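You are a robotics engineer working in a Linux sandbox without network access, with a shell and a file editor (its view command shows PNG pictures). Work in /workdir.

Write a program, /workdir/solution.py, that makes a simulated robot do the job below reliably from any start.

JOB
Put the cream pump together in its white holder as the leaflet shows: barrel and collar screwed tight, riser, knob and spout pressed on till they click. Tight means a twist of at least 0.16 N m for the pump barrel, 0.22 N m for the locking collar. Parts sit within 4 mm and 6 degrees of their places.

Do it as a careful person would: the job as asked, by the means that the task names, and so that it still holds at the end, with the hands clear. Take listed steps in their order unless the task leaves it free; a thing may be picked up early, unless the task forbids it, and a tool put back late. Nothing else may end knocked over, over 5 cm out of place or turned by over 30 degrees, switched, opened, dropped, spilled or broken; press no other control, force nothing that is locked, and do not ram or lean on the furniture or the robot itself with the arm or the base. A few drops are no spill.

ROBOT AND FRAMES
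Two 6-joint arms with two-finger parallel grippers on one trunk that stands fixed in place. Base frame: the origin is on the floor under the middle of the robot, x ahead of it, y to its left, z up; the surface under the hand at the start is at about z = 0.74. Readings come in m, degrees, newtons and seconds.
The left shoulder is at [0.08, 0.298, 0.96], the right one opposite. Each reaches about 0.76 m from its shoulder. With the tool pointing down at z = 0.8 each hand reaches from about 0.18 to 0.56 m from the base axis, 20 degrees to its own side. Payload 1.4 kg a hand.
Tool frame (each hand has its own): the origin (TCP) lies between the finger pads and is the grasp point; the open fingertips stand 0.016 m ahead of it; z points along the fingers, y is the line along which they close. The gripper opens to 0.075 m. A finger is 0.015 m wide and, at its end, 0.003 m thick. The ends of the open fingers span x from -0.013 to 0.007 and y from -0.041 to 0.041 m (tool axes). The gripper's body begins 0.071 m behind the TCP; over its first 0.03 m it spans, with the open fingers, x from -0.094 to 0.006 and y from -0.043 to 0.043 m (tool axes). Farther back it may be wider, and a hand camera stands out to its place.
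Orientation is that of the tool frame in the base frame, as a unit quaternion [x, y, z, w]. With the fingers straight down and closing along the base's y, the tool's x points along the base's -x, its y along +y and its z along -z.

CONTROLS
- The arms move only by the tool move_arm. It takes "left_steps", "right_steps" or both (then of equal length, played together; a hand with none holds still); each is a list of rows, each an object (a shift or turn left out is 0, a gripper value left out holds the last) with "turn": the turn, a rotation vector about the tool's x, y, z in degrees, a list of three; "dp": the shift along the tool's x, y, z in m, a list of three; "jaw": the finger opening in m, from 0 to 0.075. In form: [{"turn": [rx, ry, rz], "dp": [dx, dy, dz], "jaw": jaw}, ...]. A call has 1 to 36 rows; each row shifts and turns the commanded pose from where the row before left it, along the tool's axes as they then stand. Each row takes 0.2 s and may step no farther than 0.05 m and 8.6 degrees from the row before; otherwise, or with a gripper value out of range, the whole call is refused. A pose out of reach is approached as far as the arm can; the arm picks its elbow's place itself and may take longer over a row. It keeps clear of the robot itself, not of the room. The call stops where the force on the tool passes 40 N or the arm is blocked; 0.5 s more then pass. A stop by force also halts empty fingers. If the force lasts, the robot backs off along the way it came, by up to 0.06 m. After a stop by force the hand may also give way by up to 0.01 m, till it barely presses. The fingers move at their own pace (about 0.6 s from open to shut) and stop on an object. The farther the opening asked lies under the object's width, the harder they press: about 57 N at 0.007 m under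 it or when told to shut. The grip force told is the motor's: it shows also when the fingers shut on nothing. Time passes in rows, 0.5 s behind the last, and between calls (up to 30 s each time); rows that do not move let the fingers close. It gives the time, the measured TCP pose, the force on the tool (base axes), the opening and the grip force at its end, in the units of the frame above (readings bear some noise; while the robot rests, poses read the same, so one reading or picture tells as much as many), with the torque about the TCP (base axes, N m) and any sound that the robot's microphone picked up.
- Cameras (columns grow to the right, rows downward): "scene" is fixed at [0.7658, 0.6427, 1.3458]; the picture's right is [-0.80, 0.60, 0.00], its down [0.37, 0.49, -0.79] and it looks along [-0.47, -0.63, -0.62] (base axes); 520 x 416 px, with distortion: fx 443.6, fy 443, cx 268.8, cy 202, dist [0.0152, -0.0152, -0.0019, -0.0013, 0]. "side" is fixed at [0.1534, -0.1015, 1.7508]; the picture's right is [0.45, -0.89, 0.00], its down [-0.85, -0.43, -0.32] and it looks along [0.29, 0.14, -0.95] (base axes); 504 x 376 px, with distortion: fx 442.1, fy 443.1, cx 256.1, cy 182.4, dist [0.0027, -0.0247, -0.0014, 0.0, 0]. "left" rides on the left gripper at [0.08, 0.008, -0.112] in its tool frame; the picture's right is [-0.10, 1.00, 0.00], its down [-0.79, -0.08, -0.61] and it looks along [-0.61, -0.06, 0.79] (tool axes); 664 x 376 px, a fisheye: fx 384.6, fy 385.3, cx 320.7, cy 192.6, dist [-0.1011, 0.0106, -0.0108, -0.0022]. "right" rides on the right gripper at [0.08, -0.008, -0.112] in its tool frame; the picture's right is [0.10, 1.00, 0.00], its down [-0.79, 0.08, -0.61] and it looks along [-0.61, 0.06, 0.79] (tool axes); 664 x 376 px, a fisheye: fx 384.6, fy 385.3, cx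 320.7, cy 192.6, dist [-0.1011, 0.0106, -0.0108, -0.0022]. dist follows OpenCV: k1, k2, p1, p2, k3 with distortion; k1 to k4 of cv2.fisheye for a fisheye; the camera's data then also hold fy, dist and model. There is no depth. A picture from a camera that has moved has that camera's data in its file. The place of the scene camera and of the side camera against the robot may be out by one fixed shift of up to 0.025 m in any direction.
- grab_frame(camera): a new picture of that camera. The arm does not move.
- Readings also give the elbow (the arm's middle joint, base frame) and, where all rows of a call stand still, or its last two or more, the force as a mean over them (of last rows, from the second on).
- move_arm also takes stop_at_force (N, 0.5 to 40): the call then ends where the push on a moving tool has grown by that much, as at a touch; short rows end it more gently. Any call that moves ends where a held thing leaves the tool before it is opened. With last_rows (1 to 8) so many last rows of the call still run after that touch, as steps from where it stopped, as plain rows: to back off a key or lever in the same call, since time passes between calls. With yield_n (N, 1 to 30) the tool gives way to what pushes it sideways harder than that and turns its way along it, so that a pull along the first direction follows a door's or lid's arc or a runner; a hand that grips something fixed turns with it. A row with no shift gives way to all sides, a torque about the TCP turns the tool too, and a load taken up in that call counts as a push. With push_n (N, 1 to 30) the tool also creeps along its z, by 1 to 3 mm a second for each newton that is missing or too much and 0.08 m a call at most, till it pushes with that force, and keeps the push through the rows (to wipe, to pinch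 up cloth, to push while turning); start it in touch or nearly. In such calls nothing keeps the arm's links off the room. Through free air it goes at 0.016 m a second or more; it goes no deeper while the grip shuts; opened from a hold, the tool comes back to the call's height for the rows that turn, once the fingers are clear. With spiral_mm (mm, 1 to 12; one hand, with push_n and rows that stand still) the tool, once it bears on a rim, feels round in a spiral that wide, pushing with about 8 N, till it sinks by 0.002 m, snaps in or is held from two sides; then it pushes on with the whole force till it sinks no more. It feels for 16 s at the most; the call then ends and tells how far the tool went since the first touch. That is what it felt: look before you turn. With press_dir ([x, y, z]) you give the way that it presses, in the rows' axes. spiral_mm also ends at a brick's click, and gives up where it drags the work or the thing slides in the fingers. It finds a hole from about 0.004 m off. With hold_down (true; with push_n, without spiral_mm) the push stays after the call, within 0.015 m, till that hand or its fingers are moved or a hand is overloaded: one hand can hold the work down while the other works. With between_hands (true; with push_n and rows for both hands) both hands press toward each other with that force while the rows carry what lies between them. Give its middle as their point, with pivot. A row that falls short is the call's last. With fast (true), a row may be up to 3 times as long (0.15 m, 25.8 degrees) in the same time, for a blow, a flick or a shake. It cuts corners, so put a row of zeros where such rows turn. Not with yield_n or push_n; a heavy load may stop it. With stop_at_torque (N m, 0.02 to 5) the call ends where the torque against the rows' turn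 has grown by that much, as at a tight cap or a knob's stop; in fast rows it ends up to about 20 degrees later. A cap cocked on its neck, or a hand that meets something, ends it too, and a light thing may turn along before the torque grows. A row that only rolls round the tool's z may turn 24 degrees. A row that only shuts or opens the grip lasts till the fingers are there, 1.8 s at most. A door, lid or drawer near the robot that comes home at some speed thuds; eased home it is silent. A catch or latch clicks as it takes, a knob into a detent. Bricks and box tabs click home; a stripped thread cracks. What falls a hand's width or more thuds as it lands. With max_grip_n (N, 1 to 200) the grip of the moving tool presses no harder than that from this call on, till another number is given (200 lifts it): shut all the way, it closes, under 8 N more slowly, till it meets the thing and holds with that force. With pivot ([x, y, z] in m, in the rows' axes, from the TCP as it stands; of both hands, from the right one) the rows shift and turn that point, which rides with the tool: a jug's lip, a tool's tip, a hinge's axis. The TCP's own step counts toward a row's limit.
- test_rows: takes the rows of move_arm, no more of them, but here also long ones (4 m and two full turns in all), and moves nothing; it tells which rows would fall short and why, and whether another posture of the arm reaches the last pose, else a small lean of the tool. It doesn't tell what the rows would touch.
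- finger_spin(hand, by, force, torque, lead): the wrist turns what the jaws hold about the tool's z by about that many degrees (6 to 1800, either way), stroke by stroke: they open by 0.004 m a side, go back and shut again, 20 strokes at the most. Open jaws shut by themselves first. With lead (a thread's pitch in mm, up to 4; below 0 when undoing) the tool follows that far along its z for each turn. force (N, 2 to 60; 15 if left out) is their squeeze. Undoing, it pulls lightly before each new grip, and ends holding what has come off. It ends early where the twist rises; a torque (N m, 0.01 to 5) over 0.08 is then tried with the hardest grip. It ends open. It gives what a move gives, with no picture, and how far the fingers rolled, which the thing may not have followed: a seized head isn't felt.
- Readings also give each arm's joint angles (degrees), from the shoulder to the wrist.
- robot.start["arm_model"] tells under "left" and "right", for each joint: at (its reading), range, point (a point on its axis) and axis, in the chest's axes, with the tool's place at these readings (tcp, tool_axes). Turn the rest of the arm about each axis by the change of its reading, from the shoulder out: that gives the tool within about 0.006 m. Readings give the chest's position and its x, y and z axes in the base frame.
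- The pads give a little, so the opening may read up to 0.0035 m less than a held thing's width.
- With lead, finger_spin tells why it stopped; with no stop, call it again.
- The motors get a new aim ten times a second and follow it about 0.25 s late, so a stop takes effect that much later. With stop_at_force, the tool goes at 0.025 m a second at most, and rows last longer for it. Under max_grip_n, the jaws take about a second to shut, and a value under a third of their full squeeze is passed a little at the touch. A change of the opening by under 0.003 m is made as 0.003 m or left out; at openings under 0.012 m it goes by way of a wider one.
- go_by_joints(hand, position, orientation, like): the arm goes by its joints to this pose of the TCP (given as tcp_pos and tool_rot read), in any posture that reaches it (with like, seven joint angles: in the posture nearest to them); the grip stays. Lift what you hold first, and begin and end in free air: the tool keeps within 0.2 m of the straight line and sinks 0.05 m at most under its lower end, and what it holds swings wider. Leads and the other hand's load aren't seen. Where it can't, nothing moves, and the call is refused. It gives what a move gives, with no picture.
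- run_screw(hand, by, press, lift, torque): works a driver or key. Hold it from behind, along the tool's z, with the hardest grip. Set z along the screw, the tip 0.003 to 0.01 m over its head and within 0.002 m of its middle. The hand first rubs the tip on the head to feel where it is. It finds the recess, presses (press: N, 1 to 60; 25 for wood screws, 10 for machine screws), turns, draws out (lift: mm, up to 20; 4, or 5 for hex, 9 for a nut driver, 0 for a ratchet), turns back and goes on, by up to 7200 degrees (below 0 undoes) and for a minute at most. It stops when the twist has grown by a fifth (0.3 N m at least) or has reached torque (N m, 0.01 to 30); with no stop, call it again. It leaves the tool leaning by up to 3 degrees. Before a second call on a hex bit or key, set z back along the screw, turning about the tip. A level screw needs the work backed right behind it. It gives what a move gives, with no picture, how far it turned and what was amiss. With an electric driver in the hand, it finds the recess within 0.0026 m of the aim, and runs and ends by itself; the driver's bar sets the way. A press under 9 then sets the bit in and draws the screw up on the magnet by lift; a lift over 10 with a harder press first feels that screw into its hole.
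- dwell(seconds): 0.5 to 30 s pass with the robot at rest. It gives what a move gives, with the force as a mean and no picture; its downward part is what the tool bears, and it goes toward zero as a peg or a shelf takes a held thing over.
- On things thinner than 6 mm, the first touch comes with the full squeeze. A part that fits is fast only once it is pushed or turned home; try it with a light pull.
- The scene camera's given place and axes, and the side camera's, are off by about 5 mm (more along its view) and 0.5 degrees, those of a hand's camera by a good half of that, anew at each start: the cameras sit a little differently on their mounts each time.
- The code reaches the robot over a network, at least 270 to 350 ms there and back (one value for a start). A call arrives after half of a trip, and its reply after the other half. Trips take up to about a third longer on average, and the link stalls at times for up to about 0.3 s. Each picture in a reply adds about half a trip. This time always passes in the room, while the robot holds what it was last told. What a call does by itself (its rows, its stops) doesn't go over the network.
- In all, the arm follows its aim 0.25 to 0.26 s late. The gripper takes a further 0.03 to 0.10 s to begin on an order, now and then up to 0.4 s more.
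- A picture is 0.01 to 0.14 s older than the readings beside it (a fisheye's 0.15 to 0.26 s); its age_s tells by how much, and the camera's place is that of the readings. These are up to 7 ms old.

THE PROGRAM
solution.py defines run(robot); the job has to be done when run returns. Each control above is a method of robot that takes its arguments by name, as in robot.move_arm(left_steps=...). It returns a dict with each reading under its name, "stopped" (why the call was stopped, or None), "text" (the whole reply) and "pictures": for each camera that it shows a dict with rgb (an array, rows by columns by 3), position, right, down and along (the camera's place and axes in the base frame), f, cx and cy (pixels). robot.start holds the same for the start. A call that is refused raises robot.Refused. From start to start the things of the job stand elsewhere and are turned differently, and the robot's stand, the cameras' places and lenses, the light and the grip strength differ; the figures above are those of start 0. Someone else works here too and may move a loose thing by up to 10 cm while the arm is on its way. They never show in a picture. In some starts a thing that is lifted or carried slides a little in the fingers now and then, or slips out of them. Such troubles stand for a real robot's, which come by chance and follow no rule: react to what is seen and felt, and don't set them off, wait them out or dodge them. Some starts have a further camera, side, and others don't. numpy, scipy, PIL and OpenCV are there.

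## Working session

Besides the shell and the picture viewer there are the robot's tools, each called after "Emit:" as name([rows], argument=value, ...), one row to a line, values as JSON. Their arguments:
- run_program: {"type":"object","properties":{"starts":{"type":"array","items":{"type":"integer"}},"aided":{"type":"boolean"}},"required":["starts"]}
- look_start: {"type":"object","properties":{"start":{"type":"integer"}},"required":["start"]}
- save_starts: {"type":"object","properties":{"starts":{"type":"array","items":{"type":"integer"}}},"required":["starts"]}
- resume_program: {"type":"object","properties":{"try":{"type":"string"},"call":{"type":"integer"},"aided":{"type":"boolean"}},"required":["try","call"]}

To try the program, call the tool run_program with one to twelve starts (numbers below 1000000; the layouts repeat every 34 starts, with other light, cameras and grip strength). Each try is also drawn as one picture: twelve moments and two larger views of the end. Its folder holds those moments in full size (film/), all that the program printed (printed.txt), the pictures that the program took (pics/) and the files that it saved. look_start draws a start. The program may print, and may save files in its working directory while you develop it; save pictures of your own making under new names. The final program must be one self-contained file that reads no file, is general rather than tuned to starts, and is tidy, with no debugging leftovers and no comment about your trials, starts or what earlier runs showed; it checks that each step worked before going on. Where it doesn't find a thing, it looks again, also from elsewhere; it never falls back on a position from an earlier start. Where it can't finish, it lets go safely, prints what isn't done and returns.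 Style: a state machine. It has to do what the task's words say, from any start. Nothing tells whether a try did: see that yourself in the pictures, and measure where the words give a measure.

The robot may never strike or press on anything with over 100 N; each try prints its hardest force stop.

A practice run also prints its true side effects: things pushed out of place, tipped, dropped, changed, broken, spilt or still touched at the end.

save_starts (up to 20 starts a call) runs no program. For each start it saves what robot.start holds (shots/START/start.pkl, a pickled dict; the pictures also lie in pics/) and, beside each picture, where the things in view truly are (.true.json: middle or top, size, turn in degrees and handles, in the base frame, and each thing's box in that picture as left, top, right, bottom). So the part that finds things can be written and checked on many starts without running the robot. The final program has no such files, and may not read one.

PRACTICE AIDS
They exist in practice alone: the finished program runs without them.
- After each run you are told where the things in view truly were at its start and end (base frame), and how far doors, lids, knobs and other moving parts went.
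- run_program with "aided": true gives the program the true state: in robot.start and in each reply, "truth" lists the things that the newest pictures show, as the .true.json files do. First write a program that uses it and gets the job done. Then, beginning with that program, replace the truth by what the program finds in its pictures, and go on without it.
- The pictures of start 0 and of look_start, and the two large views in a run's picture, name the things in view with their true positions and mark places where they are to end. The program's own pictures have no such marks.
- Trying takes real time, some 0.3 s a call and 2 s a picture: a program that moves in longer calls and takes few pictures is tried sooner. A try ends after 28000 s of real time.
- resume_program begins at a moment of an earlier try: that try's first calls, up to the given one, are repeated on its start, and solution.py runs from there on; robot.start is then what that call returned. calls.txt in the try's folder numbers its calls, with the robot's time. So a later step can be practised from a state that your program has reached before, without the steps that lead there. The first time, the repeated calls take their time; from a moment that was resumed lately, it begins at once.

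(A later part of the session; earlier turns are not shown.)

```bash
cd /workdir && cat src/60_search.py
```

```text
# ---------------------------------------------------------------------------------------------
# Finding things whose places aren't known, in several views from above.
# ---------------------------------------------------------------------------------------------

UPRIGHT, INVERTED = np.eye(4), turned(EY, np.pi)
ON_SIDE = [turned(EX, 90 * DEG), turned(EX, -90 * DEG)]


def lying(angle=90):
    return turned(EY, angle * DEG)


# How each shape can rest, first as it stands in the pump.
ATTITUDES = {
    HOLDER: [UPRIGHT], LEAFLET: [UPRIGHT], BALL: [UPRIGHT],
    BODY: [UPRIGHT, *ON_SIDE, lying(190)], COVER: [UPRIGHT, INVERTED],
    BARREL: [UPRIGHT, lying(), INVERTED], RISER: [UPRIGHT, lying()], SPRING: [UPRIGHT, lying()],
    PLUNGER: [UPRIGHT, lying(96.5)], COLLAR: [UPRIGHT, INVERTED, lying()],
    KNOB: [UPRIGHT, INVERTED, lying(77)],
    SPOUT: [UPRIGHT, lying() @ turned(EZ, 7 * DEG), lying(-90) @ turned(EZ, -7 * DEG), INVERTED],
}
# How a fallen part may lean on something.
TIPS = [turned(axis, angle * DEG) for axis in (EX, EY) for angle in (-32, -16, 16, 32)]
ASLANT = {shape: [lying(angle) for angle in range(13, 180, 13) if angle != 91] if shape in SYMMETRIC
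          else [tip @ place for place in ATTITUDES[shape] for tip in TIPS] for shape in GRIPS}
COVERING = LEAFLET, CHEST, SCREWS, *GRIPS       # nothing is sought on these
CLEARLY = 1.5                                   # a merit that chance hardly gives
LEDGE = np.mgrid[-48:49:12, -18:19:12, 20:21].reshape(3, -1).T * MM     # a ball may fall on the body
BENCH = np.moveaxis(np.mgrid[0.15:0.83:4 * MM, -0.66:0.6:4 * MM], 0, -1)


def ground_seen(view, spots):
    """Where points of the table fall in a view, and whether the robot leaves them in sight."""
    points = carry(inverse(view.camera.pose()), np.dstack([spots, np.full(spots.shape[:2], TABLE)]))
    pixels = view.picture.project(points)
    visible = view.picture.shows(pixels) & (length(points) < 0.55)
    visible[visible] = ~hidden_by(view.robot, np.zeros(3), points[visible])
    return pixels, visible


def find_boards(views):
    """The rough poses of the two blue boards, the left one first."""
    votes = np.zeros(BENCH.shape[:2], np.float32)
    for view in views:
        pixels, visible = ground_seen(view, BENCH)
        red, _, blue = np.moveaxis(sample(view.picture.rgb, pixels).astype(float), -1, 0)
        votes += visible * np.where(blue > 1.4 * red + 10, 1, -0.5)
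    votes, boards = np.clip(votes, -0.5, 1), []
    around = np.moveaxis(np.mgrid[-40:41, -40:41, 0:1], 0, -1)[:, :, 0] * 4 * MM
    turns = [turned(EZ, yaw * DEG) for yaw in range(-180, 0, 3)]
    stencils = [np.float32(PLATE.distance(around @ turn[:3, :3] - 4 * MM * EZ) < 0) for turn in turns]
    for _ in range(2):
        scores = np.array([cv2.filter2D(votes, -1, stencil / stencil.sum()) for stencil in stencils])
        turn, *spot = np.unravel_index(scores.argmax(), scores.shape)
        if scores.max() > 0.3:
            boards.append(shifted(*BENCH[tuple(spot)], TABLE + 8 * MM) @ turns[turn])
            votes[length(BENCH - BENCH[tuple(spot)]) < 0.14] = -0.5
    return sorted(boards, key=lambda board: -board[1, 3])


class Chart:
    """A view laid flat on the table. For each of several directions it tells where an edge runs
    that no known thing accounts for (above 0), and where none does (below 0)."""
    CELL, SIZE, DIRECTIONS, GRADES = 2 * MM, 440, 8, 120

    def __init__(self, view):
        self.view, self.eye = view, view.camera.pose()[:3, 3]
        ticks = (np.arange(self.SIZE // 2) * 2 + 0.5 - self.SIZE / 2) * self.CELL
        spots = self.eye[:2] + np.dstack(np.meshgrid(ticks, ticks, indexing="ij"))
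        pixels, visible = ground_seen(view, spots)
        self.seen = cv2.resize(cv2.erode(np.float32(visible), None, borderValue=0), None, fx=2, fy=2)
        self.open = self.seen.copy()
        smooth = cv2.GaussianBlur(view.picture.rgb.astype(np.float32), (0, 0), 0.8)
        flat = sample(smooth, cv2.resize(np.float32(pixels), None, fx=4, fy=4))
        down, right = (cv2.Scharr(flat, -1, dx, 1 - dx, scale=1 / 32) for dx in (0, 1))
        dd, dr, rr = (cv2.blur(cv2.transform(a * b, np.full((1, 3), 1 / 3)), (3, 3))
                      for a, b in ((down, down), (down, right), (right, right)))
        faint, layers = 0.8 + 2 * view.picture.slopes[2], []
        for angle in np.arange(self.DIRECTIONS) * np.pi / self.DIRECTIONS:
            cos, sin = float(np.cos(angle)), float(np.sin(angle))
            along = abs(dd * cos ** 2 + dr * (2 * cos * sin) + rr * sin ** 2)
            strength = np.maximum(np.sqrt(abs(dd + rr - along)) - 1.2 * np.sqrt(along), 0) ** 2
            merit = cv2.dilate(strength / (strength + 2 * faint ** 2), np.ones((5, 5)))
            merit = cv2.resize(merit, None, fx=0.5, fy=0.5, interpolation=cv2.INTER_AREA)
            usual = cv2.blur(merit * self.open, (19, 19)) / (cv2.blur(self.open, (19, 19)) + 0.01)
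            layers.append(np.int8(np.rint((merit - np.maximum(usual, 0.3)) * self.open * self.GRADES)))
        self.layers = np.array(layers)
        dd, dr, rr = (cv2.blur(product, (3, 3)) for product in (dd, dr, rr))
        crossed = np.maximum(0.45 * (dd + rr) - 0.55 * np.hypot(dd - rr, 2 * dr), 0)
        glitter = crossed / (crossed + 2 * faint ** 2) * (flat[..., 2] < 1.4 * flat[..., 0] + 10)
        self.glitter = cv2.resize(glitter, None, fx=0.5, fy=0.5, interpolation=cv2.INTER_AREA) * self.open

    def cells(self, x, y, z):
        east, north, up = np.float32(self.eye)
        scale = np.float32((up - TABLE) / self.CELL) / np.maximum(up - z, np.float32(0.01))
        row, column = (np.clip(offset * scale + (self.SIZE + 1) / 2, 0, self.SIZE - 1).astype(np.int32)
                       for offset in (x - east, y - north))
        return row, column

    def account_for(self, shape, place):
        """Takes a known thing's edges out, and all that it hides unless things may lie on it."""
        kept = np.ones(self.open.shape, np.float32)
        for solid in shape.solids if shape in COVERING else ():
            cells = np.stack(self.cells(*carry(place, solid.skin(3 * shape.step)).T)[::-1], 1)
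            cv2.fillConvexPoly(kept, cv2.convexHull(cells), 0)
        self.glitter *= cv2.erode(kept, None)
        points = carry(place, shape.outline(carry(inverse(place), self.eye)).points)
        for row, column in zip(*self.cells(*points.T)):
            cv2.circle(kept, (int(column), int(row)), 1 + round(shape.step / 2 / self.CELL), 0, -1)
        self.layers *= kept > 0
        self.open *= kept

    def edges(self):
        return np.maximum(self.layers.max(0), 0) / np.float32(self.GRADES)

    def sparkle(self):
        """A ball mirrors the room, so it has edges in all directions, and there are none round it."""
        distance = np.hypot(*np.mgrid[-10:11, -10:11]) * self.CELL
        within, near, around = (np.float32(zone / zone.sum()) for zone in
                                (distance < 5.5 * MM, distance < 14 * MM, abs(distance - 15 * MM) < 4.5 * MM))
        return cv2.filter2D(self.glitter, -1, within - near) - 0.6 * cv2.filter2D(self.edges(), -1, around)

    def evidence(self, shape, attitude, yaws, centres):
        """For each of these centres near one another, and each yaw, the sum along the outline."""
        sight = self.eye - centres.mean(0)
        ring = sketches(shape, attitude, min(round(angle_between(sight, EZ) / (12 * DEG)), 4))
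        rows = ring[np.rint((heading(sight) - yaws) / (2 * np.pi) * len(ring)).astype(int) % len(ring)]
        turns = Rotation.from_rotvec(yaws[:, None] * EZ).as_matrix().transpose(0, 2, 1)
        points, ways = rows[..., :3] @ turns, rows[..., 3:6] @ turns
        rays = sight - points
        flat = ways[..., :2] - rays[..., :2] * ways[..., 2:] / rays[..., 2:]
        layer = np.rint(np.arctan2(flat[..., 1], flat[..., 0]) / np.pi * self.DIRECTIONS).astype(np.int32)
        row, column = self.cells(*(np.float32(centres[:, axis, None, None]) + np.float32(points[..., axis])
                                   for axis in range(3)))
        found = self.layers.take((layer % self.DIRECTIONS * self.SIZE + row) * self.SIZE + column)
        weights = rows[..., 6] * np.minimum(length(flat), 1) / self.GRADES
        return np.einsum("cyp,yp->cy", np.float32(found), np.float32(weights))


def centred(shape, attitude):
    """The pose of a shape with its centre at the origin. The attitudes aslant follow the others."""
    return (ATTITUDES[shape] + ASLANT.get(shape, []))[attitude] @ shifted(*-shape.centre)


def resting(shape, attitude):
    """The pose of a shape that rests on z = 0 with its centre over the origin."""
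    place = centred(shape, attitude)
    return shifted(z=-carry(place, shape.skin)[:, 2].min()) @ place


def leans(shape, place):
    """Whether a shape at this pose needs something to lean on."""
    up = place[2, :3]
    if shape in SYMMETRIC:
        up = np.array([-length(up[:2]), 0, up[2]])
    return all(angle_between(up, other[2, :3]) > 10 * DEG for other in ATTITUDES[shape])


def stands_round(shape, place):
    """Whether a turn about the upright makes no odds to a shape at this pose."""
    return shape in SYMMETRIC and abs(place[2, 2]) > 0.99


@lru_cache(maxsize=None)
def sketches(shape, attitude, lean):
    """Some points of the outline with their directions and weights, as seen from all round."""
    place, ring = centred(shape, attitude), []
    for azimuth in range(0, 360, 20 if lean else 360):
        eye = carry(turned(EZ, azimuth * DEG) @ turned(EY, lean * 12 * DEG), 0.35 * EZ)
        outline = shape.outline(carry(inverse(place), eye))
        ways = outline.ways @ place[:3, :3].T
        weights = np.cumsum(np.where(outline.outer, 1, 0.5) * length(np.cross(ways, unit(eye))))
        count = int(np.clip(shape.radius / (1.5 * MM), 16, 80))
        chosen = np.searchsorted(weights, (np.arange(count) + 0.5) / count * weights[-1])
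        ring.append(np.c_[carry(place, outline.points[chosen]), ways[chosen],
                          np.full(count, weights[-1] / count * shape.step / (8 * MM))])
    return np.array(ring)


WITHIN, AROUND = (np.vstack([radius * round_about(radius, step)[:, :2] for radius in radii])
                  for radii, step in (((2, 3.5, 4.6), 1.8), ((9, 12), 3.3)))      # a ball, in millimetres


def patch_of(picture, centre, reach):
    """The picture round a point of the camera's frame, in cells of a millimetre, and their axes."""
    axes, ticks = swing(EZ, unit(centre))[:3, :2], np.arange(-reach, reach + 1) * MM
    return sample(picture.rgb, picture.project(centre + np.dstack(np.meshgrid(ticks, ticks)) @ axes.T)), axes


def ball_likeness(picture, centres):
    """Above 0 at those of these nearby points that look like a ball: mottled by what it mirrors,
    unlike all round it, and not blue."""
    patch, axes = patch_of(picture, centres.mean(0), 32)
    grey, brush = np.float32(patch).mean(-1), cv2.getStructuringElement(cv2.MORPH_ELLIPSE, (5, 5))
    mottle = cv2.morphologyEx(grey, cv2.MORPH_CLOSE, brush) - cv2.morphologyEx(grey, cv2.MORPH_OPEN, brush)
    middles = ((centres - centres.mean(0)) @ axes / MM + 32)[:, None]
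    zones = middles + WITHIN, middles + AROUND
    within, around = (np.float32(sample(patch, zone)) for zone in zones)
    faint = (0.08 * around.mean((1, 2))[:, None] + 2) ** 2
    unlike = np.partition(((within[:, :, None] - around[:, None]) ** 2).mean(-1), 3)[..., 3]
    inner, outer = (1 - 2 * faint / (sample(mottle, zone) ** 2 + 2 * faint) for zone in zones)
    blue = within[..., 2] > 1.4 * within[..., 0] + 10
    return (20 * unlike / (unlike + faint) + 26 * inner - 9 * blue).mean(1) - 18 * outer.mean(1) - 18


def spot_ball(world, views, ball, place, reach):
    """The merit and the pose of the likeliest ball within so many millimetres of a pose."""
    ticks = np.arange(-reach, reach + 1, 1.5) * MM
    spots = carry(place, BALL.centre) + np.array(list(itertools.product(ticks, ticks, [1.5 * MM])))
    scores = []
    for view in views:
        centres = carry(inverse(view.camera.pose()), spots)
        middle = centres.mean(0)
        if (view.picture.shows(view.picture.project(middle), 10) and length(middle) < 0.5
                and not hidden_by(world.screens(view, [ball]), np.zeros(3), middle - 8 * MM * unit(middle))):
            scores.append(ball_likeness(view.picture, centres))
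    merits = np.sum(scores, 0) / (len(scores) + 1) if scores else np.full(len(spots), -20.0)
    girths = spots[:, None] + 4 * MM * round_about(1, 1)
    for shape, where in world.pieces([ball]):       # a ball doesn't lie inside another thing
        merits[shape.distance(carry(inverse(where), girths)).min(1) < 0] = -20
    weights = np.exp(merits / 2) * (length(spots - spots[merits.argmax()]) < 7 * MM)
    return merits.max(), shifted(*weights @ spots / weights.sum() - BALL.centre - 1.5 * MM * EZ)


def same_place(shape, one, other):
    near = length(carry(one, shape.centre) - carry(other, shape.centre)) < 0.01
    axes = [] if shape is BALL else [2] if shape in SYMMETRIC else [0, 2]
    return near and all(one[:3, axis] @ other[:3, axis] > 0.8 for axis in axes)


class Search:
    """Finds things in kept views, one after the other. What is found can't mislead any more."""

    def __init__(self, world, views):
        self.world, self.views = world, views
        self.charts = [Chart(view) for view in views]
        self.floor, self.free = np.full(BENCH.shape[:2], TABLE), np.ones(BENCH.shape[:2], bool)
        for piece in world.pieces():
            self.account_for(*piece)

    def account_for(self, shape, place):
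        for chart in self.charts:
            chart.account_for(shape, place)
        tops = Terrain([(shape, place)], widest=1).floors(BENCH)[..., 0]
        if shape in COVERING:
            self.free &= tops < TABLE + MM
        elif shape in (BOARD, HOLDER):
            self.floor = np.maximum(self.floor, tops)
        if shape is HOLDER:
            self.free &= abs(BENCH[..., 1] - place[1, 3]) < WORKPLACE
            self.free &= BENCH[..., 0] > place[0, 3] - TABLE_EDGE

    def busy(self, reach):
        """The free spots that have unexplained edges near them in a good part of their views."""
        edges, seen_from, size = 0, 0, (1 + 2 * int(reach / Chart.CELL),) * 2
        for chart in self.charts:
            cells = chart.cells(BENCH[..., 0], BENCH[..., 1], self.floor + 5 * MM)
            near = cv2.blur(chart.edges(), size)[cells]
            edges += np.minimum(near / 0.1, 1)
            seen_from += cv2.blur(chart.open, size)[cells]
        return self.free & (edges > 0.45 * seen_from + 0.2)

    def candidates(self, shape, attitude, busy):
        """The likeliest poses of a shape that rests in this attitude, with their scores."""
        place = resting(shape, attitude)
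        reach = length(carry(place, shape.skin)[:, :2]).max()
        steps = 1 if stands_round(shape, place) else int(np.clip(reach / (1.4 * MM), 12, 120))
        yaws = np.arange(steps) * 2 * np.pi / steps
        if shape in (HOLDER, LEAFLET):      # both face the robot
            yaws = yaws[abs(yaws - 1.5 * np.pi) < 30 * DEG]
            busy = busy & (BENCH[..., 0] > 0.2 + reach)
        floor = cv2.blur(np.minimum(self.floor, TABLE + 8 * MM), (1 + 2 * int(reach / (8 * MM)),) * 2)
        spots = np.dstack([BENCH, floor])[busy]
        centres, scores = spots + carry(place, shape.centre), np.zeros((len(spots), len(yaws)), np.float32)
        tiles = np.argwhere(busy) // 20 @ (1000, 1)
        for tile in (tiles == number for number in np.unique(tiles)):
            for chart in self.charts:
                if shape is LEAFLET or chart.open[chart.cells(*centres[tile].T)].any():
                    scores[tile] += chart.evidence(shape, attitude, yaws, centres[tile])
        found = []
        while len(found) < 6 and scores.max(initial=0) > 0:
            spot, yaw = np.unravel_index(scores.argmax(), scores.shape)
            found.append((scores.max(), shifted(*spots[spot]) @ turned(EZ, yaws[yaw]) @ place))
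            near = length(spots - spots[spot]) < max(0.012, 0.4 * reach)
            scores[np.ix_(near, np.cos(yaws - yaws[yaw]) > 0)] = 0
        return found

    def outline_places(self, shape, tried, aslant=False):
        """The likeliest poses of a shape that aren't near those tried."""
        busy = self.busy(np.clip(0.6 * shape.radius, 0.008, 0.04))
        for place in tried:
            busy &= length(BENCH - carry(place, shape.centre)[:2]) > shape.radius
        count = len(ATTITUDES[shape])
        attitudes = range(count, count + len(ASLANT[shape])) if aslant else range(count)
        found = [entry for attitude in attitudes for entry in self.candidates(shape, attitude, busy)]
        found.sort(key=lambda entry: -entry[0])
        return [place for score, place in found[:8] if score > 0.45 * found[0][0]]

    def sparkling_places(self):
        scores, seen_from, places = 0, 1, []
        for chart in self.charts:
            cells = chart.cells(BENCH[..., 0], BENCH[..., 1], self.floor + 8 * MM)
            visible = cv2.erode(chart.seen, np.ones((5, 5)))
            scores, seen_from = scores + (chart.sparkle() * visible)[cells], seen_from + visible[cells]
        scores = scores / seen_from * self.free
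        for _ in range(16):
            spot = np.unravel_index(scores.argmax(), scores.shape)
            distance = length(BENCH - BENCH[spot])
            places += [shifted(*BENCH[spot], z) for z in np.unique(self.floor[distance < 0.007].round(3))]
            scores[distance < 0.012] = 0
        return places

    def sights(self, thing, place):
        """Supposes that the thing has about this pose, and gives the views to test that in."""
        thing.reset(None, place)
        beneath = length(BENCH - thing.centre()[:2]) < thing.shape.radius
        edge = thing.shape in GRIPS and np.ptp(self.floor[beneath]) > 0
        tilt = 5 if edge else 0.05 if thing.shape is HOLDER else 0.5
        thing.doubt((tilt, tilt, 3), (2, 2, 2 if edge else 0.7))
        if thing.shape is not BALL and leans(thing.shape, place):
            thing.doubt(5, (2, 2, 5))
        return [(view, thing) for view in self.views if view.shows(thing)]

    def test(self, thing, place):
        """How much better than by chance the views agree with about this pose, and the pose."""
        if thing.shape is BALL:
            return spot_ball(self.world, self.views, thing, place, 6)
        sights = self.sights(thing, place)
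        fits = self.world.fit(sights, 0) if sights else []
        return merit_of(fits), place

    def best_place(self, thing, hints):
        """The likeliest pose of a thing, after its merit. Poses that proved wrong twice are left out."""
        def best_of(places):
            tests = [self.test(thing, place) for place in places]
            return max((test for test in tests
                        if sum(same_place(thing.shape, test[1], old) for old in thing.missed_at) < 2),
                       key=lambda test: test[0], default=(0, None))

        drifts = [chart.view.camera.pose()[:2, 3] - chart.eye[:2] for chart in self.charts]
        drift = shifted(*np.mean(drifts, 0))
        tried = self.sparkling_places() if thing.shape is BALL else self.outline_places(thing.shape, [])
        best = best_of([*hints, *(drift @ place for place in tried)])
        if thing.shape is BALL:
            body = self.world.things["body"]
            if best[0] > 0 or body.parent is None:
                return best
            merit, place = best_of(body.pose() @ shifted(*spot) for spot in LEDGE)
            return merit - 3 * CLEARLY, place       # the body's own corners gleam too
        if thing.missed_at and best[0] < 3 * CLEARLY:
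            other = best_of(drift @ place for place in self.outline_places(thing.shape, [], aslant=True))
            if other[0] > max(best[0], CLEARLY) + 1:
                return other
        for _ in range(6):      # a long straight edge may fill the list
            if best[0] < CLEARLY and (places := self.outline_places(thing.shape, tried)):
                tried += places
                if (other := best_of(drift @ place for place in places))[0] > CLEARLY:
                    return other
        return best

    def accept(self, thing, place):
        sights, thing.known = self.sights(thing, place), True
        if thing.shape is LEAFLET:          # too rough a model to correct the cameras by
            fit, (view, _) = max(zip(self.world.fit(sights, 0), sights), key=lambda entry: entry[0].support)
            thing.reset(None, view.camera.pose() @ fit.relative)
        elif thing.shape is not BALL:
            self.world.match(sights, 0)
        self.account_for(thing.shape, thing.pose())
        if thing.name in FITTINGS:
            self.account_for(FITTINGS[thing.name], thing.pose())

    def confirm(self, thing):
        """Takes the thing for known if it is still where it was."""
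        merit, place = self.test(thing, thing.pose())
        if merit > CLEARLY:
            self.accept(thing, place)

    def find(self, things, hints=()):
        """Finds things that may be taken for each other, the clearest first."""
        things = [thing for thing in things if not thing.known]
        while things:
            (merit, place), thing = max(((self.best_place(thing, hints), thing) for thing in things),
                                        key=lambda entry: entry[0][0])
            things.remove(thing)
            if merit > 0:
                self.accept(thing, place)


SEARCH_ORDER = (["leaflet"], ["holder"], ["riser"], ["spout"], ["body"], ["cover"], ["collar"], ["knob"],
                ["barrel"], ["spring", "plunger"], ["first ball"], ["second ball"])
RESTS = {"riser": shifted(0, 0.05, 0), "spout": shifted(0.075, 0.075, 0.016)}      # on the right board


def place_views(world, views):
    """Finds the boards, and corrects the cameras' poses by them and by what else stands fixed."""
    places = find_boards(views)
    for name, place in zip(("left board", "right board"), places if len(places) == 2 else ()):
        board = world.things[name]
        if not (board.known and same_place(BOARD, board.pose(), place)):
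            board.reset(None, place)
            board.doubt((0.02, 0.02, 5), (15, 15, 0.05))
            board.known = True
    anchors = [thing for thing in world.known() if thing.shape in (BOARD, HOLDER)]

    def amount(view):
        return sum(len(seen_outline(view.picture, thing.shape, seen(view.camera, thing), view.robot))
                   for thing in anchors)

    for view in sorted(views, key=amount, reverse=True):
        sights = [(view, thing) for thing in anchors if view.shows(thing)]
        if sights:
            world.match(sights, view.wobble())


def take_stock(world, views):
    """Finds all that is loose or unknown in these kept views."""
    loose = [thing for thing in world.loose() if thing.known]
    for thing in loose:
        thing.known = False
    place_views(world, views)
    search, board = Search(world, views), world.things["right board"]
    for thing in loose:
        search.confirm(thing)
    for names in SEARCH_ORDER:
        hints = [board.pose() @ RESTS[name] for name in names if name in RESTS and board.known]
        search.find([world.things[name] for name in names], hints)
```

```bash
cd /workdir && cat src/15_models.py src/25_fit.py src/65_steps.py
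```

```text
# The parts stand on z = 0. Holder, body and cover have x toward the riser's end.
BARREL_X, RISER_X = -29.0, 35.0

HOLDER = Shape("plain", [box(-72, 72, -42.6, 42.6, -7, 0), box(-66.8, 8.8, -38.3, 38.3, 0, 10),
                         box(8.8, 66.8, -30.2, 30.2, 0, 10)],
               [box(-55.6, -2.4, -26.7, 26.7, 0, 10), box(-2.4, 55.6, -18.7, 18.7, 0, 10)], step=3)
POCKET = Shape("dark", [box(-58, 0, -29, 29, 9, 10), box(0, 58, -21, 21, 9, 10)], step=6)      # its mouth
BODY = Shape("dark", [box(-55, -3.2, -25.9, 25.9, 0, 20.2), box(-3.2, 55, -18, 18, 0, 20.2),
                      post(32.6, 20.2, 30.4, BARREL_X), post(31.8, 20.2, 41.5, RISER_X)],
             [post(16.3, 16, 30.4, BARREL_X), post(22.7, 22, 41.5, RISER_X)])
BALL = Shape("chrome", [Sphere(14, 7)], step=1.2)
BARREL = Shape("plain", [post(41.2, 0, 85.4), post(34.1, 85.4, 101)],
               [post(34, 0, 12), post(29.5, 12, 101)])
RISER = Shape("plain", [post(22, 0, 108.6), post(15.9, 108.6, 121.2)], [post(9.3, 0, 121.2)])
SPRING = Shape("coil", [post(24, 0, 55)])
PLUNGER = Shape("plain", [post(25.6, 0, 13.6), post(13.9, 13.6, 64.8), post(8, 64.8, 75)],
                marks=[post(25.6, 4.7, 8.8)])
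COVER = Shape("plain", [box(-59.3, 60.7, -28.1, 28.1, 9.5, 12.9), box(-59.3, 60.7, -28.1, -25.3, 0, 9.5),
                        box(-59.3, 60.7, 25.3, 28.1, 0, 9.5)],
              [post(diameter, *span, x) for diameter, x in ((34.9, BARREL_X), (23.9, RISER_X))
               for span in ((9.5, 12.9), (0, 9.5))])
COLLAR = Shape("dark", [post(49.5, 0, 20.4)], [post(35, 0, 16.5), post(15.4, 16.5, 20.4)])
KNOB = Shape("red", [post(28.6, 0, 14.2), post(35.3, 14.2, 22.3)])
SPOUT = Shape("dark", [post(24.4, 0, 27.4), Cylinder(10.3, (0, 0, 22), (0, -52.6, 22)),
                       Cylinder(10.3, (0, -50.6, 22), (0, -56, 15.4)), post(10.3, 7.6, 17.4, 0, -56)])

PLATE = box(-120, 120, -100, 100, -8, 0)
BOARD = Shape("blue", [PLATE], step=6)
RING = (-10, 57)        # a rest on the left board that a ball can lie in
LEFT_RESTS = Shape("plain", [post(14, 0, 16, 65, 57), post(36.5, 0, 9.5, *RING),
                             post(14, 0, 8, -85, 57), post(14, 0, 8, -85, 17)],
                   [post(27, 0, 9.5, *RING)])
RIGHT_RESTS = Shape("plain", [post(31, 0, 20, 0, 50), post(22, 0, 16, 75, 75),
                              box(65, 85, 35, 41, 0, 31)])
SCREWS = Shape("plain", [post(8, -1, 0.5, 66, y) for y in (-36.6, 36.6)])
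LEAFLET = Shape("plain", [Hull(rectangle(-210, 210, -96, 96, 0), rectangle(-210, 210, -2, 2, 265))],
                step=12)
CHEST = Shape("dark", [box(0, 166, -440, 440, 800, 860)], step=12)
NECK = Shape("dark", [post(100, 860, 1300)], step=12)
NEIGHBOUR = Shape("plain", [box(200, 900, -150, 150, 740, 850)], step=50)       # the work of others


def finger(side, opening=0.0):
    """The solids of one finger in the tool's axes."""
    levels = [(-6.1, 5.9, 0, 2.75, 16), (-28.7, 5.5, 0.7, 7.6, -9.8), (-39.1, 5.3, 1.6, 12.3, -21),
              (-57.4, 6, 3.2, 17.1, -34), (-95, 6.7, 3.2, 22.2, -48.5), (-95, 7.4, 4, 24.9, -62)]
    faces = [rectangle(x0, x1, side * (y0 + opening / 2), side * (y1 + opening / 2), z)
             for x0, x1, y0, y1, z in levels]
    return [Hull(a, b) for a, b in zip(faces, faces[1:])]


FINGERS = {side: Shape("dark", finger(side), step=3) for side in (-1, 1)}
FINGERTIPS = {side: finger(side)[0].skin(3.5 * MM) for side in (-1, 1)}
PALM = Shape("dark", [box(-96, 8, -56, 56, -88, -60), post(62, -200, -88, -44)], step=6)
CAMERA = Shape("dark", [box(-14, 70, -10, 10, -126, -112), box(64, 98, -20, 20, -132, -98)], step=4)
LINKS = {1: Shape("plain", [post(90, 70, 290)], step=15),
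         2: Shape("plain", [Cylinder(90, (-30, 0, 0), (-60, 0, 245))], step=12),
         3: Shape("dark", [box(-92, 34, -36, 36, -34, 106)], step=8)}
@dataclass
class Fit:
    relative: np.ndarray        # the shape's pose in the camera's frame
    information: np.ndarray
    support: float              # how much of the outline lies on edges
    expected: float             # how much of it is in view

    @property
    def share(self):
        return self.support / (self.expected + 0.5)

    @property
    def absent(self):
        """Whether the shape ought to show well, and doesn't."""
        return self.expected > 25 and self.share < 0.28


def merit_of(fits):
    """How much better than by chance these outlines lie on edges."""
    support, expected = sum(fit.support for fit in fits), sum(fit.expected for fit in fits)
    return (support - 0.3 * expected) / np.sqrt(expected + 10)


# Against these backdrops a shape's edges would be taken for the backdrop's own.
BACKDROPS = {SPRING: BARREL, BODY: POCKET}


def seen_outline(picture, shape, relative, screens):
    """The outline less what is out of the picture, or behind or against the screens (shape, pose)."""
    outline = shape.outline(inverse(relative)[:3, 3])
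    points = carry(relative, outline.points + 0.3 * MM * outline.normals)
    keep = picture.shows(picture.project(points))
    for screen, place in screens:
        centre = carry(place, screen.centre)
        near = keep & (length(np.cross(unit(points), centre)) < screen.radius)
        if near.any():
            far = 2 if screen is BACKDROPS.get(shape) else 1
            hidden = screen.thickness(inverse(place)[:3, 3], points[near] @ place[:3, :3], 0, far)
            keep[near] = (hidden < 0.02 * MM) | (screen is POCKET) & ~outline.outer[near]
    return outline[keep]


def trace_of(picture, shape, relative, screens):
    return Trace(picture, shape, seen_outline(picture, shape, relative, screens), relative)


def fit_outlines(guesses, prior):
    """The poses at which some shapes lie best on the edges in pictures. Each guess is a picture, a
    shape, its pose and its screens, and `prior` is the joint covariance of the poses' twists."""
    stiffness, root = np.linalg.inv(prior), np.linalg.cholesky(prior)
    parts = [slice(6 * index, 6 * index + 6) for index in range(len(guesses))]
    draws = np.random.default_rng(0).normal(size=(150, len(prior)))
    draws[0], twist = 0, np.zeros(len(prior))
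    for stage in range(3):
        traces = [trace_of(picture, shape, relative @ from_twist(twist[part]), screens)
                  for (picture, shape, relative, screens), part in zip(guesses, parts)]
        doubt = np.concatenate([length(trace.jacobian @ root[part]) for trace, part in zip(traces, parts)])
        reach = np.clip(2.5 * np.percentile(doubt, 80) / 4 ** stage, 3, 45) if len(doubt) else 3
        for trace in traces:
            trace.search(reach)
        steps = draws[:int(reach * 5) - 14] @ root.T / 4 ** stage
        for blur in np.geomspace(max(1.2, reach / 7), 0.7, 6 if len(steps) > 1 else 3):
            information, pull = np.zeros((len(steps), *prior.shape)), np.zeros(steps.shape)
            for trace, part in zip(traces, parts):
                information[:, part, part], pull[:, part] = trace.pull(steps[:, part], blur)
            steps = np.linalg.solve(information + stiffness, (pull - stiffness @ twist)[..., None])[..., 0]
        support = np.array([trace.support(steps[:, part]) for trace, part in zip(traces, parts)])
        best = np.argmax(support.sum(0) - 0.5 * (((twist + steps) @ stiffness) * (twist + steps)).sum(1))
        for part in parts:
            twist[part] = to_twist(from_twist(twist[part]) @ from_twist(steps[best, part]))
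        if reach == 3:
            break
    return [Fit(guess[2] @ from_twist(twist[part]), information[best, part, part], found, trace.weights.sum())
            for guess, part, found, trace in zip(guesses, parts, support[:, best], traces)]


def slack_of(shape, relative):
    """What the fit of a shape may be wrong by as a whole, as its model isn't exact."""
    toward = inverse(relative)[:3, 3] - shape.centre
    slack = np.diag(spread(0.25, 0.15) ** 2)
    slack[3:, 3:] += np.outer(toward, toward) * (0.25 * MM / shape.radius) ** 2
    return slack * (16 if shape.tone == "coil" else 1)


@dataclass(frozen=True)
class Step:
    """One step of the leaflet. Heights are in millimetres above the part's seat."""
    part: str
    base: str           # the thing that it goes on or in
    seat: tuple         # in the axes of the base
    clear: float        # from this height up it is clear of the rest
    low: float          # the hand lowers it to this height
    means: str          # what takes it from there to its seat: "weight", "screw" or "press"
    play: tuple = (0.15, 0.2, 0.7)      # on its seat: degrees, millimetres sideways and in height
    gleam: tuple = ()   # of a part that ends deep within the pump: its shiny top's radius and height
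    sinks: float = 12   # how far it may be pushed past its seat, as what is under it gives way

    @property
    def local(self):
        return shifted(*np.multiply(self.seat, MM))


STEPS = (
    Step("body", "holder", (0, 0, 1), 9, 0, "weight", (0.5, 0.6, 0.4)),
    Step("first ball", "body", (BARREL_X, 0, 14), 16.4, 17, "weight", gleam=(1, 12)),
    Step("second ball", "body", (RISER_X, 0, 8), 33.5, 34, "weight", gleam=(1, 12)),
    Step("barrel", "body", (BARREL_X, 0, 20.2), 10.2, 10, "screw"),
    Step("riser", "body", (RISER_X, 0, 26.4), 15.1, 2, "press"),
    Step("spring", "barrel", (0, 0, 10), 91, 62, "weight", gleam=(11, 54)),
    Step("plunger", "barrel", (0, 0, 64.8), 36.2, 0, "weight", (2, 1, 2)),
    Step("cover", "body", (0, 0, 95), 55, 0, "weight", (5.5, 1, 3)),
    Step("collar", "barrel", (0, 0, 87.6), 52.5, 9, "screw"),
    Step("knob", "plunger", (0, 0, 65.5), 9.5, 2, "press", sinks=26),
    Step("spout", "riser", (0, 0, 108.6), 12.6, 2, "press"),
)
```

```bash
cd /workdir && cat src/70_cell.py src/72_join.py
```

```text
# ---------------------------------------------------------------------------------------------
# Skills: looking, picking up and putting down.
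# ---------------------------------------------------------------------------------------------

# Postures of the left arm from which its camera sees its half of the table.
SURVEY = np.array([[-40, 5, 110, 80, -10, -45], [-20, 40, 65, 65, 20, -90], [-5, 5, 120, 45, 40, -100],
                   [25, 35, 80, 60, 35, -95], [5, 35, 65, 80, -20, 95], [-30, 35, 80, 65, -40, 95],
                   [-10, -15, 135, 50, -40, 90], [-40, -25, 150, 25, -35, 95]]) * DEG
NARROW = 0.014      # an opening at which the fingers hide little
GENTLE, FIRM = 5, 200       # newtons; a firm grip at the edge of the pads squeezes a ball out


class Handler:
    def __init__(self, robot):
        self.world = World(robot.start)
        self.things = self.world.things
        self.arms = {name: Arm(robot, self.world, hand) for name, hand in self.world.hands.items()}
        for name, arm in self.arms.items():
            arm.partner = self.arms[self.world.other(arm.hand).name]
            self.world.match_fingers(arm.hand, Picture(robot.start["pictures"][name], arm.hand.gap))
        self.chance = np.random.default_rng(0)

    def calibrate(self):
        for arm in self.arms.values():
            arm.jaws(NARROW)
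            self.world.match_fingers(arm.hand, arm.picture())

    def park(self):
        """Parks both arms, and one that was just stopped last."""
        for arm in sorted(self.arms.values(), key=lambda arm: arm.halted):
            arm.park()

    def survey(self, variety):
        """Looks over the whole table. `variety` moves the viewpoints off their usual places."""
        views = []
        try:
            self.park()
            for arm in self.arms.values():
                side = arm.hand.side
                for posture in SURVEY * (side, 1, 1, 1, side, side):
                    posture = posture + variety * self.chance.uniform(-1, 1, 6) * (10, 0, 0, 4, 8, 15) * DEG
                    if arm.go(np.clip(posture, LOWEST + 10 * DEG, HIGHEST - 10 * DEG), NARROW):
                        views.append(View(self.world, arm.hand, arm.picture()).keep())
                arm.park()
            if views:
                take_stock(self.world, views)
        finally:
            self.world.belief.dismiss(len(views))

    def look(self, arm, *things):
        return self.world.learn(View(self.world, arm.hand, arm.picture()), *things)

    def sees(self, arm, thing):
        """Looks for a thing where it is believed to be, and then farther round."""
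        view = View(self.world, arm.hand, arm.picture())
        if thing.shape is BALL and not thing.held():
            self.world.learn(view)
            merit, place = spot_ball(self.world, [view], thing, thing.pose(), 12)
            if merit > 0:
                thing.reset(view.camera, inverse(view.camera.pose()) @ place)
                thing.attach(None)
                thing.doubt(0.1, (1.2, 1.2, 0.7))
            return merit > 0
        self.world.reconsider(view, thing)
        fit, = self.world.learn(view, thing)
        if fit.share < GOOD_FIT:
            fit, = self.world.match([(view, thing)], 12 * thing.wobble())
        return fit.share > GOOD_FIT

    def watch(self, arm, points, but, preference, skip=0):
        """Brings an arm's camera to where it sees these points."""
        postures = viewpoints(self.world, arm.hand, points, preference, but)
        return any(arm.go(posture, OPEN) for posture in (postures[skip:] + postures[:skip])[:6])

    def seek(self, arm, thing):
        """Looks for a thing from where the hand is, and failing that from elsewhere."""
        points = thing.landmarks()
        if self.sees(arm, thing):
            return True
        return self.watch(arm, points, [thing], crosswise(arm.eye(), points, 0.7)) and self.sees(arm, thing)

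    def approach(self, arm, thing, grasp):
        """Brings the open hand over a thing. Tells whether the grasp still suits it, seen from there."""
        def come_above():
            arm.travel(arm.above(thing.pose() @ grasp.tool, grasp.opening, 12 * MM), grasp.opening)
            return arm.hand.posture()

        arm.partner.park()
        above, believed = come_above(), thing.pose()
        thing.doubt((1, 1, 2), (2, 2, 0.5))
        if not self.seek(arm, thing):
            thing.lose()
            raise Setback(f"the {thing.name} is not where it was")
        if length(to_twist(inverse(believed) @ thing.pose())[:3]) > 90 * DEG:
            return False
        if self.world.ring_offset(thing) is None:
            posture = arm.posture_for(thing.pose() @ grasp.tool)
            if self.world.terrain().room(arm.hand, posture[None], grasp.opening) < -2.5 * MM:
                return False
        if abs(arm.hand.posture() - above).max() > 10 * DEG:
            come_above()
        return True

    def grip(self, arm, thing, grasp):
        in_ring = self.world.ring_offset(thing) is not None
        (self.delve if in_ring else self.close_in)(arm, thing, grasp)
        if not grasp.holds_at(arm.jaws(SHUT, max_grip_n=GENTLE if in_ring else FIRM)):
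            arm.jaws(grasp.opening)
            thing.lose()
            raise Setback(f"missed the {thing.name}")
        arm.origin = thing.pose()
        self.take_over(arm, thing, grasp)

    def close_in(self, arm, thing, grasp):
        """Brings the open fingers round a thing, by sight."""
        def tool(height=0.0):
            return shifted(z=height) @ thing.pose() @ grasp.tool

        for height in (0.012, 0):
            arm.settle(tool(height), 1.5 * MM, tries=2)
            if self.look(arm, thing)[0].absent and thing.shape is not BALL:
                thing.lose()
                raise Setback(f"the {thing.name} has gone")
        arm.settle(tool(), 1 * MM, tries=3)

    def delve(self, arm, ball, grasp):
        """The fingers fit into the ring only in its middle, and hardly wider open than the ball."""
        tool = shifted(*0.014 * EZ - self.world.ring_offset(ball)) @ ball.pose() @ grasp.tool
        arm.jaws(grasp.width + 1.4 * MM)
        arm.settle(tool)
        self.look(arm, ball)
        arm.settle(tool)
        for _ in range(10):
            if arm.push(-2 * MM * EZ, step=1.1 * MM) or arm.strain()[2] > 4.5 * MM:
                break

    @staticmethod
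    def take_over(arm, thing, grasp):
        """The pads have drawn the part into their middle, and parallel to them."""
        local = seen(arm.hand, thing)
        point = carry(local, grasp.point)
        across = unit(EY - local[:3, 2] * local[1, 2]) if grasp.round else local[:3, :3] @ grasp.tool[:3, 1]
        thing.reset(arm.hand, shifted(y=-point[1]) @ about(point, swing(across, EY)) @ local)
        thing.loosen(spread((1, 2, 1.5), (1, 0.3, 1)), arm.hand.pose() @ shifted(*point * (1, 0, 1)))
        arm.load, arm.grasp = thing, grasp

    def pick(self, arm, thing, grasp):
        self.grip(arm, thing, grasp)
        arm.glide(shifted(z=0.028) @ arm.hand.pose(), step=0.01)
        arm.trim()
        self.check_hold(arm)

    def check_hold(self, arm):
        """A held thing may slide between the pads."""
        arm.load.loosen(spread((0.3, 2, 0.3), (2, 0.1, 2)), arm.hand.pose())
        return self.sees(arm, arm.load)

    def bring(self, arm, place):
        """Carries the held thing to this pose in free air."""
        arm.travel(arm.posture_for(arm.tool_for(place)))
        self.check_hold(arm)

    def take_from_partner(self, arm, grasp):
        """Takes a thing out of the other hand. The hand that ends empty backs out along its fingers."""
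        giver, thing = arm.partner, arm.partner.load

        def tool(back=0.0):
            return thing.pose() @ grasp.tool @ shifted(z=-back)

        if not arm.go(arm.posture_for(tool(APART)), grasp.opening):
            raise Setback(f"no free way for the {arm.name} arm")
        empty, opening = arm, grasp.opening
        try:
            for back in (APART, 0.025, 0):
                arm.settle(tool(back), 1.5 * MM, tries=2)
                self.look(arm, thing)
            arm.settle(tool(), 1 * MM, tries=3)
            if not grasp.holds_at(arm.jaws(SHUT, max_grip_n=FIRM)):
                raise Setback(f"missed the {thing.name}")
            self.take_over(arm, thing, grasp)
            empty, opening, giver.load = giver, giver.grasp.opening, None
        finally:
            empty.jaws(opening)
            empty.glide(empty.hand.pose() @ shifted(z=-APART), step=0.015)
            empty.park()

    def set_down(self, arm, place):
        thing = arm.load
        self.bring(arm, shifted(z=0.025) @ place)
        arm.settle(arm.tool_for(shifted(z=0.008) @ place), 1.5 * MM, tries=3)
        for _ in range(12):
            if (arm.push(-2 * MM * EZ, step=1.1 * MM) or arm.strain()[2] > 3.5 * MM
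                    or thing.centre()[2] < carry(place, thing.shape.centre)[2] - 1.5 * MM):
                break
        arm.release(None)
        thing.doubt(2, 1.5)
        self.sees(arm, thing)

    def put_back(self, arm):
        """Sets the held thing down where it came from: aslant, if it has turned so far in the
        fingers that the hand can't hold it level there."""
        thing, hand = arm.load, arm.hand
        aslant, terrain = arm.origin @ arm.grasp.tool @ thing.local, self.world.terrain([thing])
        for share in np.linspace(0, 1, 5):
            place = blend(arm.origin, aslant, share)
            floor, lowest = (carry(where, thing.shape.skin)[:, 2].min() for where in (arm.origin, place))
            place = shifted(z=floor - lowest) @ place
            postures = hand.kinematics.solve(arm.tool_for(np.array([place, shifted(z=0.025) @ place])))
            if (hand.leeway(postures).min() > 2 * DEG
                    and terrain.room(hand, postures, hand.gap).min() > -2 * MM):
                break
        self.set_down(arm, place)


# ---------------------------------------------------------------------------------------------
# Skills: fitting a part into the pump.
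# ---------------------------------------------------------------------------------------------

PITCH = 3 * MM
MOST_TURNED = 4.5 * 360 * DEG       # the threads are three turns long
HOVER = 8 * MM  # over the highest point that a part could touch
TIGHT = 0.7     # N m as read, which includes up to 0.2 N m of the joints' friction
SPIRAL_ANGLES = np.sqrt(np.arange(48) * 4 * np.pi)
SPIRAL = np.array([carry(turned(EZ, angle), EX * angle * 0.19 * MM) for angle in SPIRAL_ANGLES])
NEARBY = np.mgrid[-16:17, -16:17, 0:1].reshape(3, -1).T * 0.25 * MM


def swung(tool, point, angle):
    return about(point, turned(EZ, angle)) @ tool


def gleam(picture, centre, radius):
    """How much brighter than its surroundings a ring about this point is, in grey levels."""
    grey = np.float32(patch_of(picture, centre, 24)[0]).mean(-1)
    bright = cv2.morphologyEx(grey, cv2.MORPH_TOPHAT, cv2.getStructuringElement(cv2.MORPH_ELLIPSE, (9, 9)))
    ring = 24 + (NEARBY[:, None] / MM + radius * round_about(1, 0.3))[..., :2]
    return np.median(sample(bright, ring), 1).max()


class Fitter(Handler):
    def __init__(self, robot):
        super().__init__(robot)
        self.built = []

    def suppose_seated(self, step, least=(0, 0, 0)):
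        """Takes a part to be on its seat to within its play, or to within `least` if that is more."""
        thing, (turn, sideways, height) = self.things[step.part], np.maximum(step.play, least)
        thing.reset(self.things[step.base], step.local)
        thing.doubt((turn, turn, min(turn, 1)), (sideways, sideways, height))

    def refresh(self):
        """Any work on the pump may shift its parts within their play."""
        for step in self.built:
            self.suppose_seated(step)

    def seat_of(self, step):
        """Where the part of a step belongs. A round part may stay turned as it is."""
        thing, seat = self.things[step.part], self.things[step.base].pose() @ step.local
        if thing.parent and thing.shape in SYMMETRIC:
            turn = seat[:3, :3].T @ thing.pose()[:3, :3]
            seat = seat @ turned(EZ, np.arctan2(turn[1, 0] - turn[0, 1], turn[0, 0] + turn[1, 1]))
        return seat

    def offset(self, step):
        """Where the part is, from its seat."""
        return carry(inverse(self.seat_of(step)), self.things[step.part].pose()[:3, 3])

    def height(self, step):
        return self.offset(step)[2]

    def tipping(self, step):
        """How far its tilt lifts the part's edge. A rim may have tipped it in the fingers."""
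        thing = self.things[step.part]
        slope = self.seat_of(step)[:3, 2] @ thing.pose()[:3, :2]
        return (thing.shape.skin[:, :2] @ slope).max()

    def offer(self, arm, step, attempt):
        """Holds the part just over its opening, while the other hand's camera looks on."""
        ring = round_about(0.02, 0.016) * 0.02
        points = carry(self.seat_of(step), np.vstack([ring + EZ * (step.clear + z) * MM for z in (-25, 25)]))
        thing, base = arm.load, self.things[step.base]
        if self.look(arm, base, thing)[0].absent:
            raise Setback(f"the {base.name} is not where it was")
        across = crosswise(arm.eye(), points)
        if thing.shape is not BALL and self.watch(arm.partner, points, [base, thing], across, 8 * attempt):
            thing.doubt(2 * MM / thing.shape.radius / DEG, 0.5)     # its tilt shows best from the side
            self.look(arm.partner, base, thing)
        self.align(arm, step, step.clear * MM + HOVER)

    def compare(self, arm, step):
        """Looks at the held part and its base. Tells by how much the belief was off."""
        before, base = self.offset(step), self.things[step.base]
        if self.look(arm, base, arm.load)[1].absent:
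            self.check_hold(arm)
        if not arm.partner.parked():
            self.look(arm.partner, base, arm.load)
        return length((self.offset(step) - before)[:2])

    def align(self, arm, step, height):
        """Brings the part to this height over its seat, by sight."""
        def settle():
            place = self.seat_of(step) @ shifted(z=height)
            arm.settle(arm.tool_for(place), point=arm.load.local[:3, 3], tries=3)

        for _ in range(3):
            settle()
            if self.compare(arm, step) < 0.7 * MM:
                break
        settle()

    def withdraw(self, arm, step):
        arm.ease()
        arm.push(EZ * ((step.clear + 15) * MM - self.height(step)), step=8 * MM)
        arm.trim()
        self.check_hold(arm)

    def lower(self, arm, step):
        """Lowers the part, and feels for the opening wherever it is caught on a rim."""
        searches, overshoot = 0, 0 if step.gleam else 3 * MM
        for _ in range(50):
            left = self.height(step) - step.low * MM
            depth = min(6 * MM, max(left, 0) + overshoot)
            if arm.push(EZ * (arm.strain()[2] - depth), step=3 * MM):
                break
            if self.height(step) < (step.low + 3) * MM:
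                if depth < 6 * MM or arm.strain()[2] > 3 * MM:
                    return True
            elif arm.strain()[2] > 4 * MM:
                searches += 1
                if searches > 4 or not (self.feel if step.base == "holder" else self.peck)(arm, step):
                    break
        return False

    def feel(self, arm, step):
        """Slides the part over the rim in a spiral, pressing lightly, till it sinks."""
        rim = self.height(step)
        offset = (self.seat_of(step) - arm.load.pose())[:3, 3] * (1, 1, 0)
        middle = shifted(*(arm.strain() + offset - 3.2 * MM * EZ)) @ arm.command
        for piece in np.array_split(SPIRAL, 8):
            if arm.play([shifted(*shift) @ middle for shift in piece]):
                return False
            if self.height(step) < rim - 1.8 * MM:
                arm.push(arm.strain() * (1, 1, 0))
                return True
        return False

    def peck(self, arm, step):
        """Takes a new look, and then sets the part down on the likeliest spot of the rim that is
        left, till it sinks. Sliding would rock the pump."""
        touch = arm.hand.reading[2, 3]
        arm.push(EZ * (arm.strain()[2] + 5 * MM))
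        self.compare(arm, step)
        tipped = 0.65 * self.tipping(step)
        self.align(arm, step, self.height(step) + tipped)
        rim = self.height(step) + touch + tipped - arm.hand.reading[2, 3]
        odds, bias = np.exp(-0.5 * (length(NEARBY) / (1.5 * MM)) ** 2), 0
        for _ in range(24):
            aim = NEARBY[odds.argmax()]
            place = self.seat_of(step) @ shifted(*(aim - bias + rim * EZ))
            over = arm.hand.reading_at(arm.posture_for(arm.tool_for(place)))
            lifted = shifted(z=over[2, 3] + 5 * MM - arm.command[2, 3]) @ arm.command
            if arm.play([lifted] + [shifted(z=rise * MM) @ over for rise in (5, 2, -1, -3, -5)]):
                return False
            if self.height(step) < rim - 1.5 * MM and arm.strain()[2] < 3 * MM:
                return True
            landed = self.offset(step) * (1, 1, 0)
            odds *= 1 - 0.8 * np.exp(-0.5 * (length(NEARBY - landed) / (0.8 * MM)) ** 2)
            bias += 0.3 * (landed - aim)
        return False

    def free_arc(self, arm, tool, axis):
        """How far the open hand can turn about an upright through this point, clockwise and back."""
        angles = np.arange(-150, 151, 5) * DEG
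        postures = arm.hand.kinematics.solve(np.array([swung(tool, axis, angle) for angle in angles]))
        free = arm.hand.leeway(postures) > 3 * DEG
        terrain = self.world.terrain([arm.load], arm.partner.hand)
        free[free] = terrain.room(arm.hand, postures[free], arm.grasp.opening - 2 * MM) > -1 * MM
        return [sign * 5 * DEG * np.argmin(np.r_[free[30 + sign::sign], False]) for sign in (-1, 1)]

    def grip_anew(self, arm, step, tools):
        """Opens the fingers, swings them back a little above these poses, and shuts them in the last."""
        thing = arm.load
        arm.jaws(arm.grasp.opening - 2 * MM)
        thing.attach(self.things[step.base])
        halted = arm.glide(*(shifted(z=3 * MM) @ tool for tool in tools))
        if halted or length(arm.strain()) > 12 * MM and length(arm.force()) > 12:
            raise Setback(f"the {arm.name} hand met something")
        arm.trim()
        arm.settle(tools[-1], 1 * MM, tries=2)
        if not arm.grasp.holds_at(arm.jaws(SHUT)):
            raise Setback(f"missed the {thing.name}")
        thing.reset(arm.hand, seen(arm.hand, thing))

    def screw(self, arm, step):
        """Turns the part clockwise about its axis, stroke by stroke. What it clamps may bind on the
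        way and comes free when the grip is renewed, so it has to get tight twice at one angle.
        Tells whether the thread took."""
        arm.partner.park()
        seat = self.seat_of(step)
        self.refresh()
        tool, axis, top = arm.tool_for(seat), seat[:3, 3], min(self.height(step), step.low * MM)
        end, start = self.free_arc(arm, shifted(z=top / 2) @ tool, axis)
        if start - end < 20 * DEG:
            raise Setback(f"no room to turn the {step.part}")
        angle, turned_by, torque, hardest, careful, tight_at = 0, 0, 0, 0, 0, -np.inf

        def height():
            return max(top - turned_by / (2 * np.pi) * PITCH, 0)

        def path(first, last, press=0):
            angles = np.linspace(first, last, 2 + int(abs(last - first) / (7 * DEG)))[1:]
            return [shifted(z=height() - press) @ swung(tool, axis, angle) for angle in angles]

        while torque < TIGHT or turned_by - tight_at > 25 * DEG:
            careful = 4 if torque > 0.23 else careful - 1
            piece = (1.5 if torque > 0.5 else 2.5 if careful > 0 else 7 if height() < 0.2 * MM else 16) * DEG
            if torque >= TIGHT:
                tight_at = turned_by
            if torque >= TIGHT or angle - piece < end:
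                arm.glide(*path(angle, angle))
                self.grip_anew(arm, step, path(angle, start))
                angle = start
            if turned_by > MOST_TURNED and hardest < 0.6 * TIGHT:
                arm.glide(*path(angle, 0))
                return False
            if turned_by > MOST_TURNED or arm.glide(*path(angle, angle - piece, 5 * MM)):
                raise Setback(f"the {step.part} does not get tight")
            angle, turned_by, torque = angle - piece, turned_by + piece, arm.torque_about(axis)
            hardest = max(hardest, torque)
        return True

    def press(self, arm, step):
        """Pushes the part down harder and harder till it clicks. The wrist gives way under the
        load and would tip the pump over, so the command is moved against that."""
        hand = arm.hand
        for _ in range(50):
            if self.world.clicked or arm.force()[2] > 34 or self.height(step) < -step.sinks * MM:
                break
            place = arm.load.pose()
            upright = self.seat_of(step) @ shifted(z=self.height(step))
            back = blend(place, upright, 0.7) @ inverse(place) @ hand.pose()
            rates = hand.kinematics.rates(hand.posture())
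            give = rates[3:].T @ (hand.pose()[2, :3] * -1.5) / STIFFNESS
            give += np.linalg.solve(rates, to_twist(inverse(hand.pose()) @ back))
            if arm.play([hand.nominal.forward(hand.nominal.solve(arm.command, 0) + give)]):
                break
        arm.ease()
        if not self.world.clicked:
            raise Setback(f"the {step.part} does not click")

    def misfit(self, step):
        """How far the part is off its seat: sideways, in height, and in angle."""
        twist = to_twist(inverse(self.seat_of(step)) @ self.things[step.part].pose())
        return length(twist[3:5]), abs(twist[5]), length(twist[:3])

    def seated(self, step):
        (sideways, height, angle), (turn, _, rise) = self.misfit(step), step.play
        return sideways < 3.5 * MM and height < 3 * max(rise, 1) * MM and angle < max(3 * turn, 5) * DEG

    def measure(self, arm, step):
        """Looks from one side after another where the part that was let go has come to rest, till
        it is seen on its seat. Tells whether it is seen at all."""
        thing, base = self.things[step.part], self.things[step.base]
        self.refresh()
        self.suppose_seated(step)
        if step.gleam:
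            arm.partner.park()
            return self.peers_in(arm, step)
        points, found = thing.landmarks(), None
        for attempt in range(arm.partner.parked(), 4):
            self.suppose_seated(step, (1.5, 1, 3.5))
            if attempt:
                arm.partner.park()
                self.watch(arm, points, [thing], crosswise(arm.eye(), points), 3 * attempt - 3)
            _, fit = self.look(arm if attempt else arm.partner, base, thing)
            if fit.share > GOOD_FIT and thing.height_doubt() < 1.5 * MM:
                found = thing.local
                if self.seated(step):
                    return True
        if found is not None:
            thing.local = found
        return found is not None

    def peers_in(self, arm, step):
        """Looks straight down into the opening for the gleam of the part."""
        thing, (radius, height) = self.things[step.part], step.gleam
        top = EZ * height * MM
        for attempt in range(3):
            points = carry(thing.pose(), top + radius * MM * round_about(1, 1))
            self.watch(arm, points, [thing], lambda views: 30 * (1 + views[:, 2]), 3 * attempt)
            view = View(self.world, arm.hand, arm.picture())
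            self.world.learn(view, self.things[step.base])
            if gleam(view.picture, carry(seen(view.camera, thing), top), radius) > 20:
                return True
        return False
```

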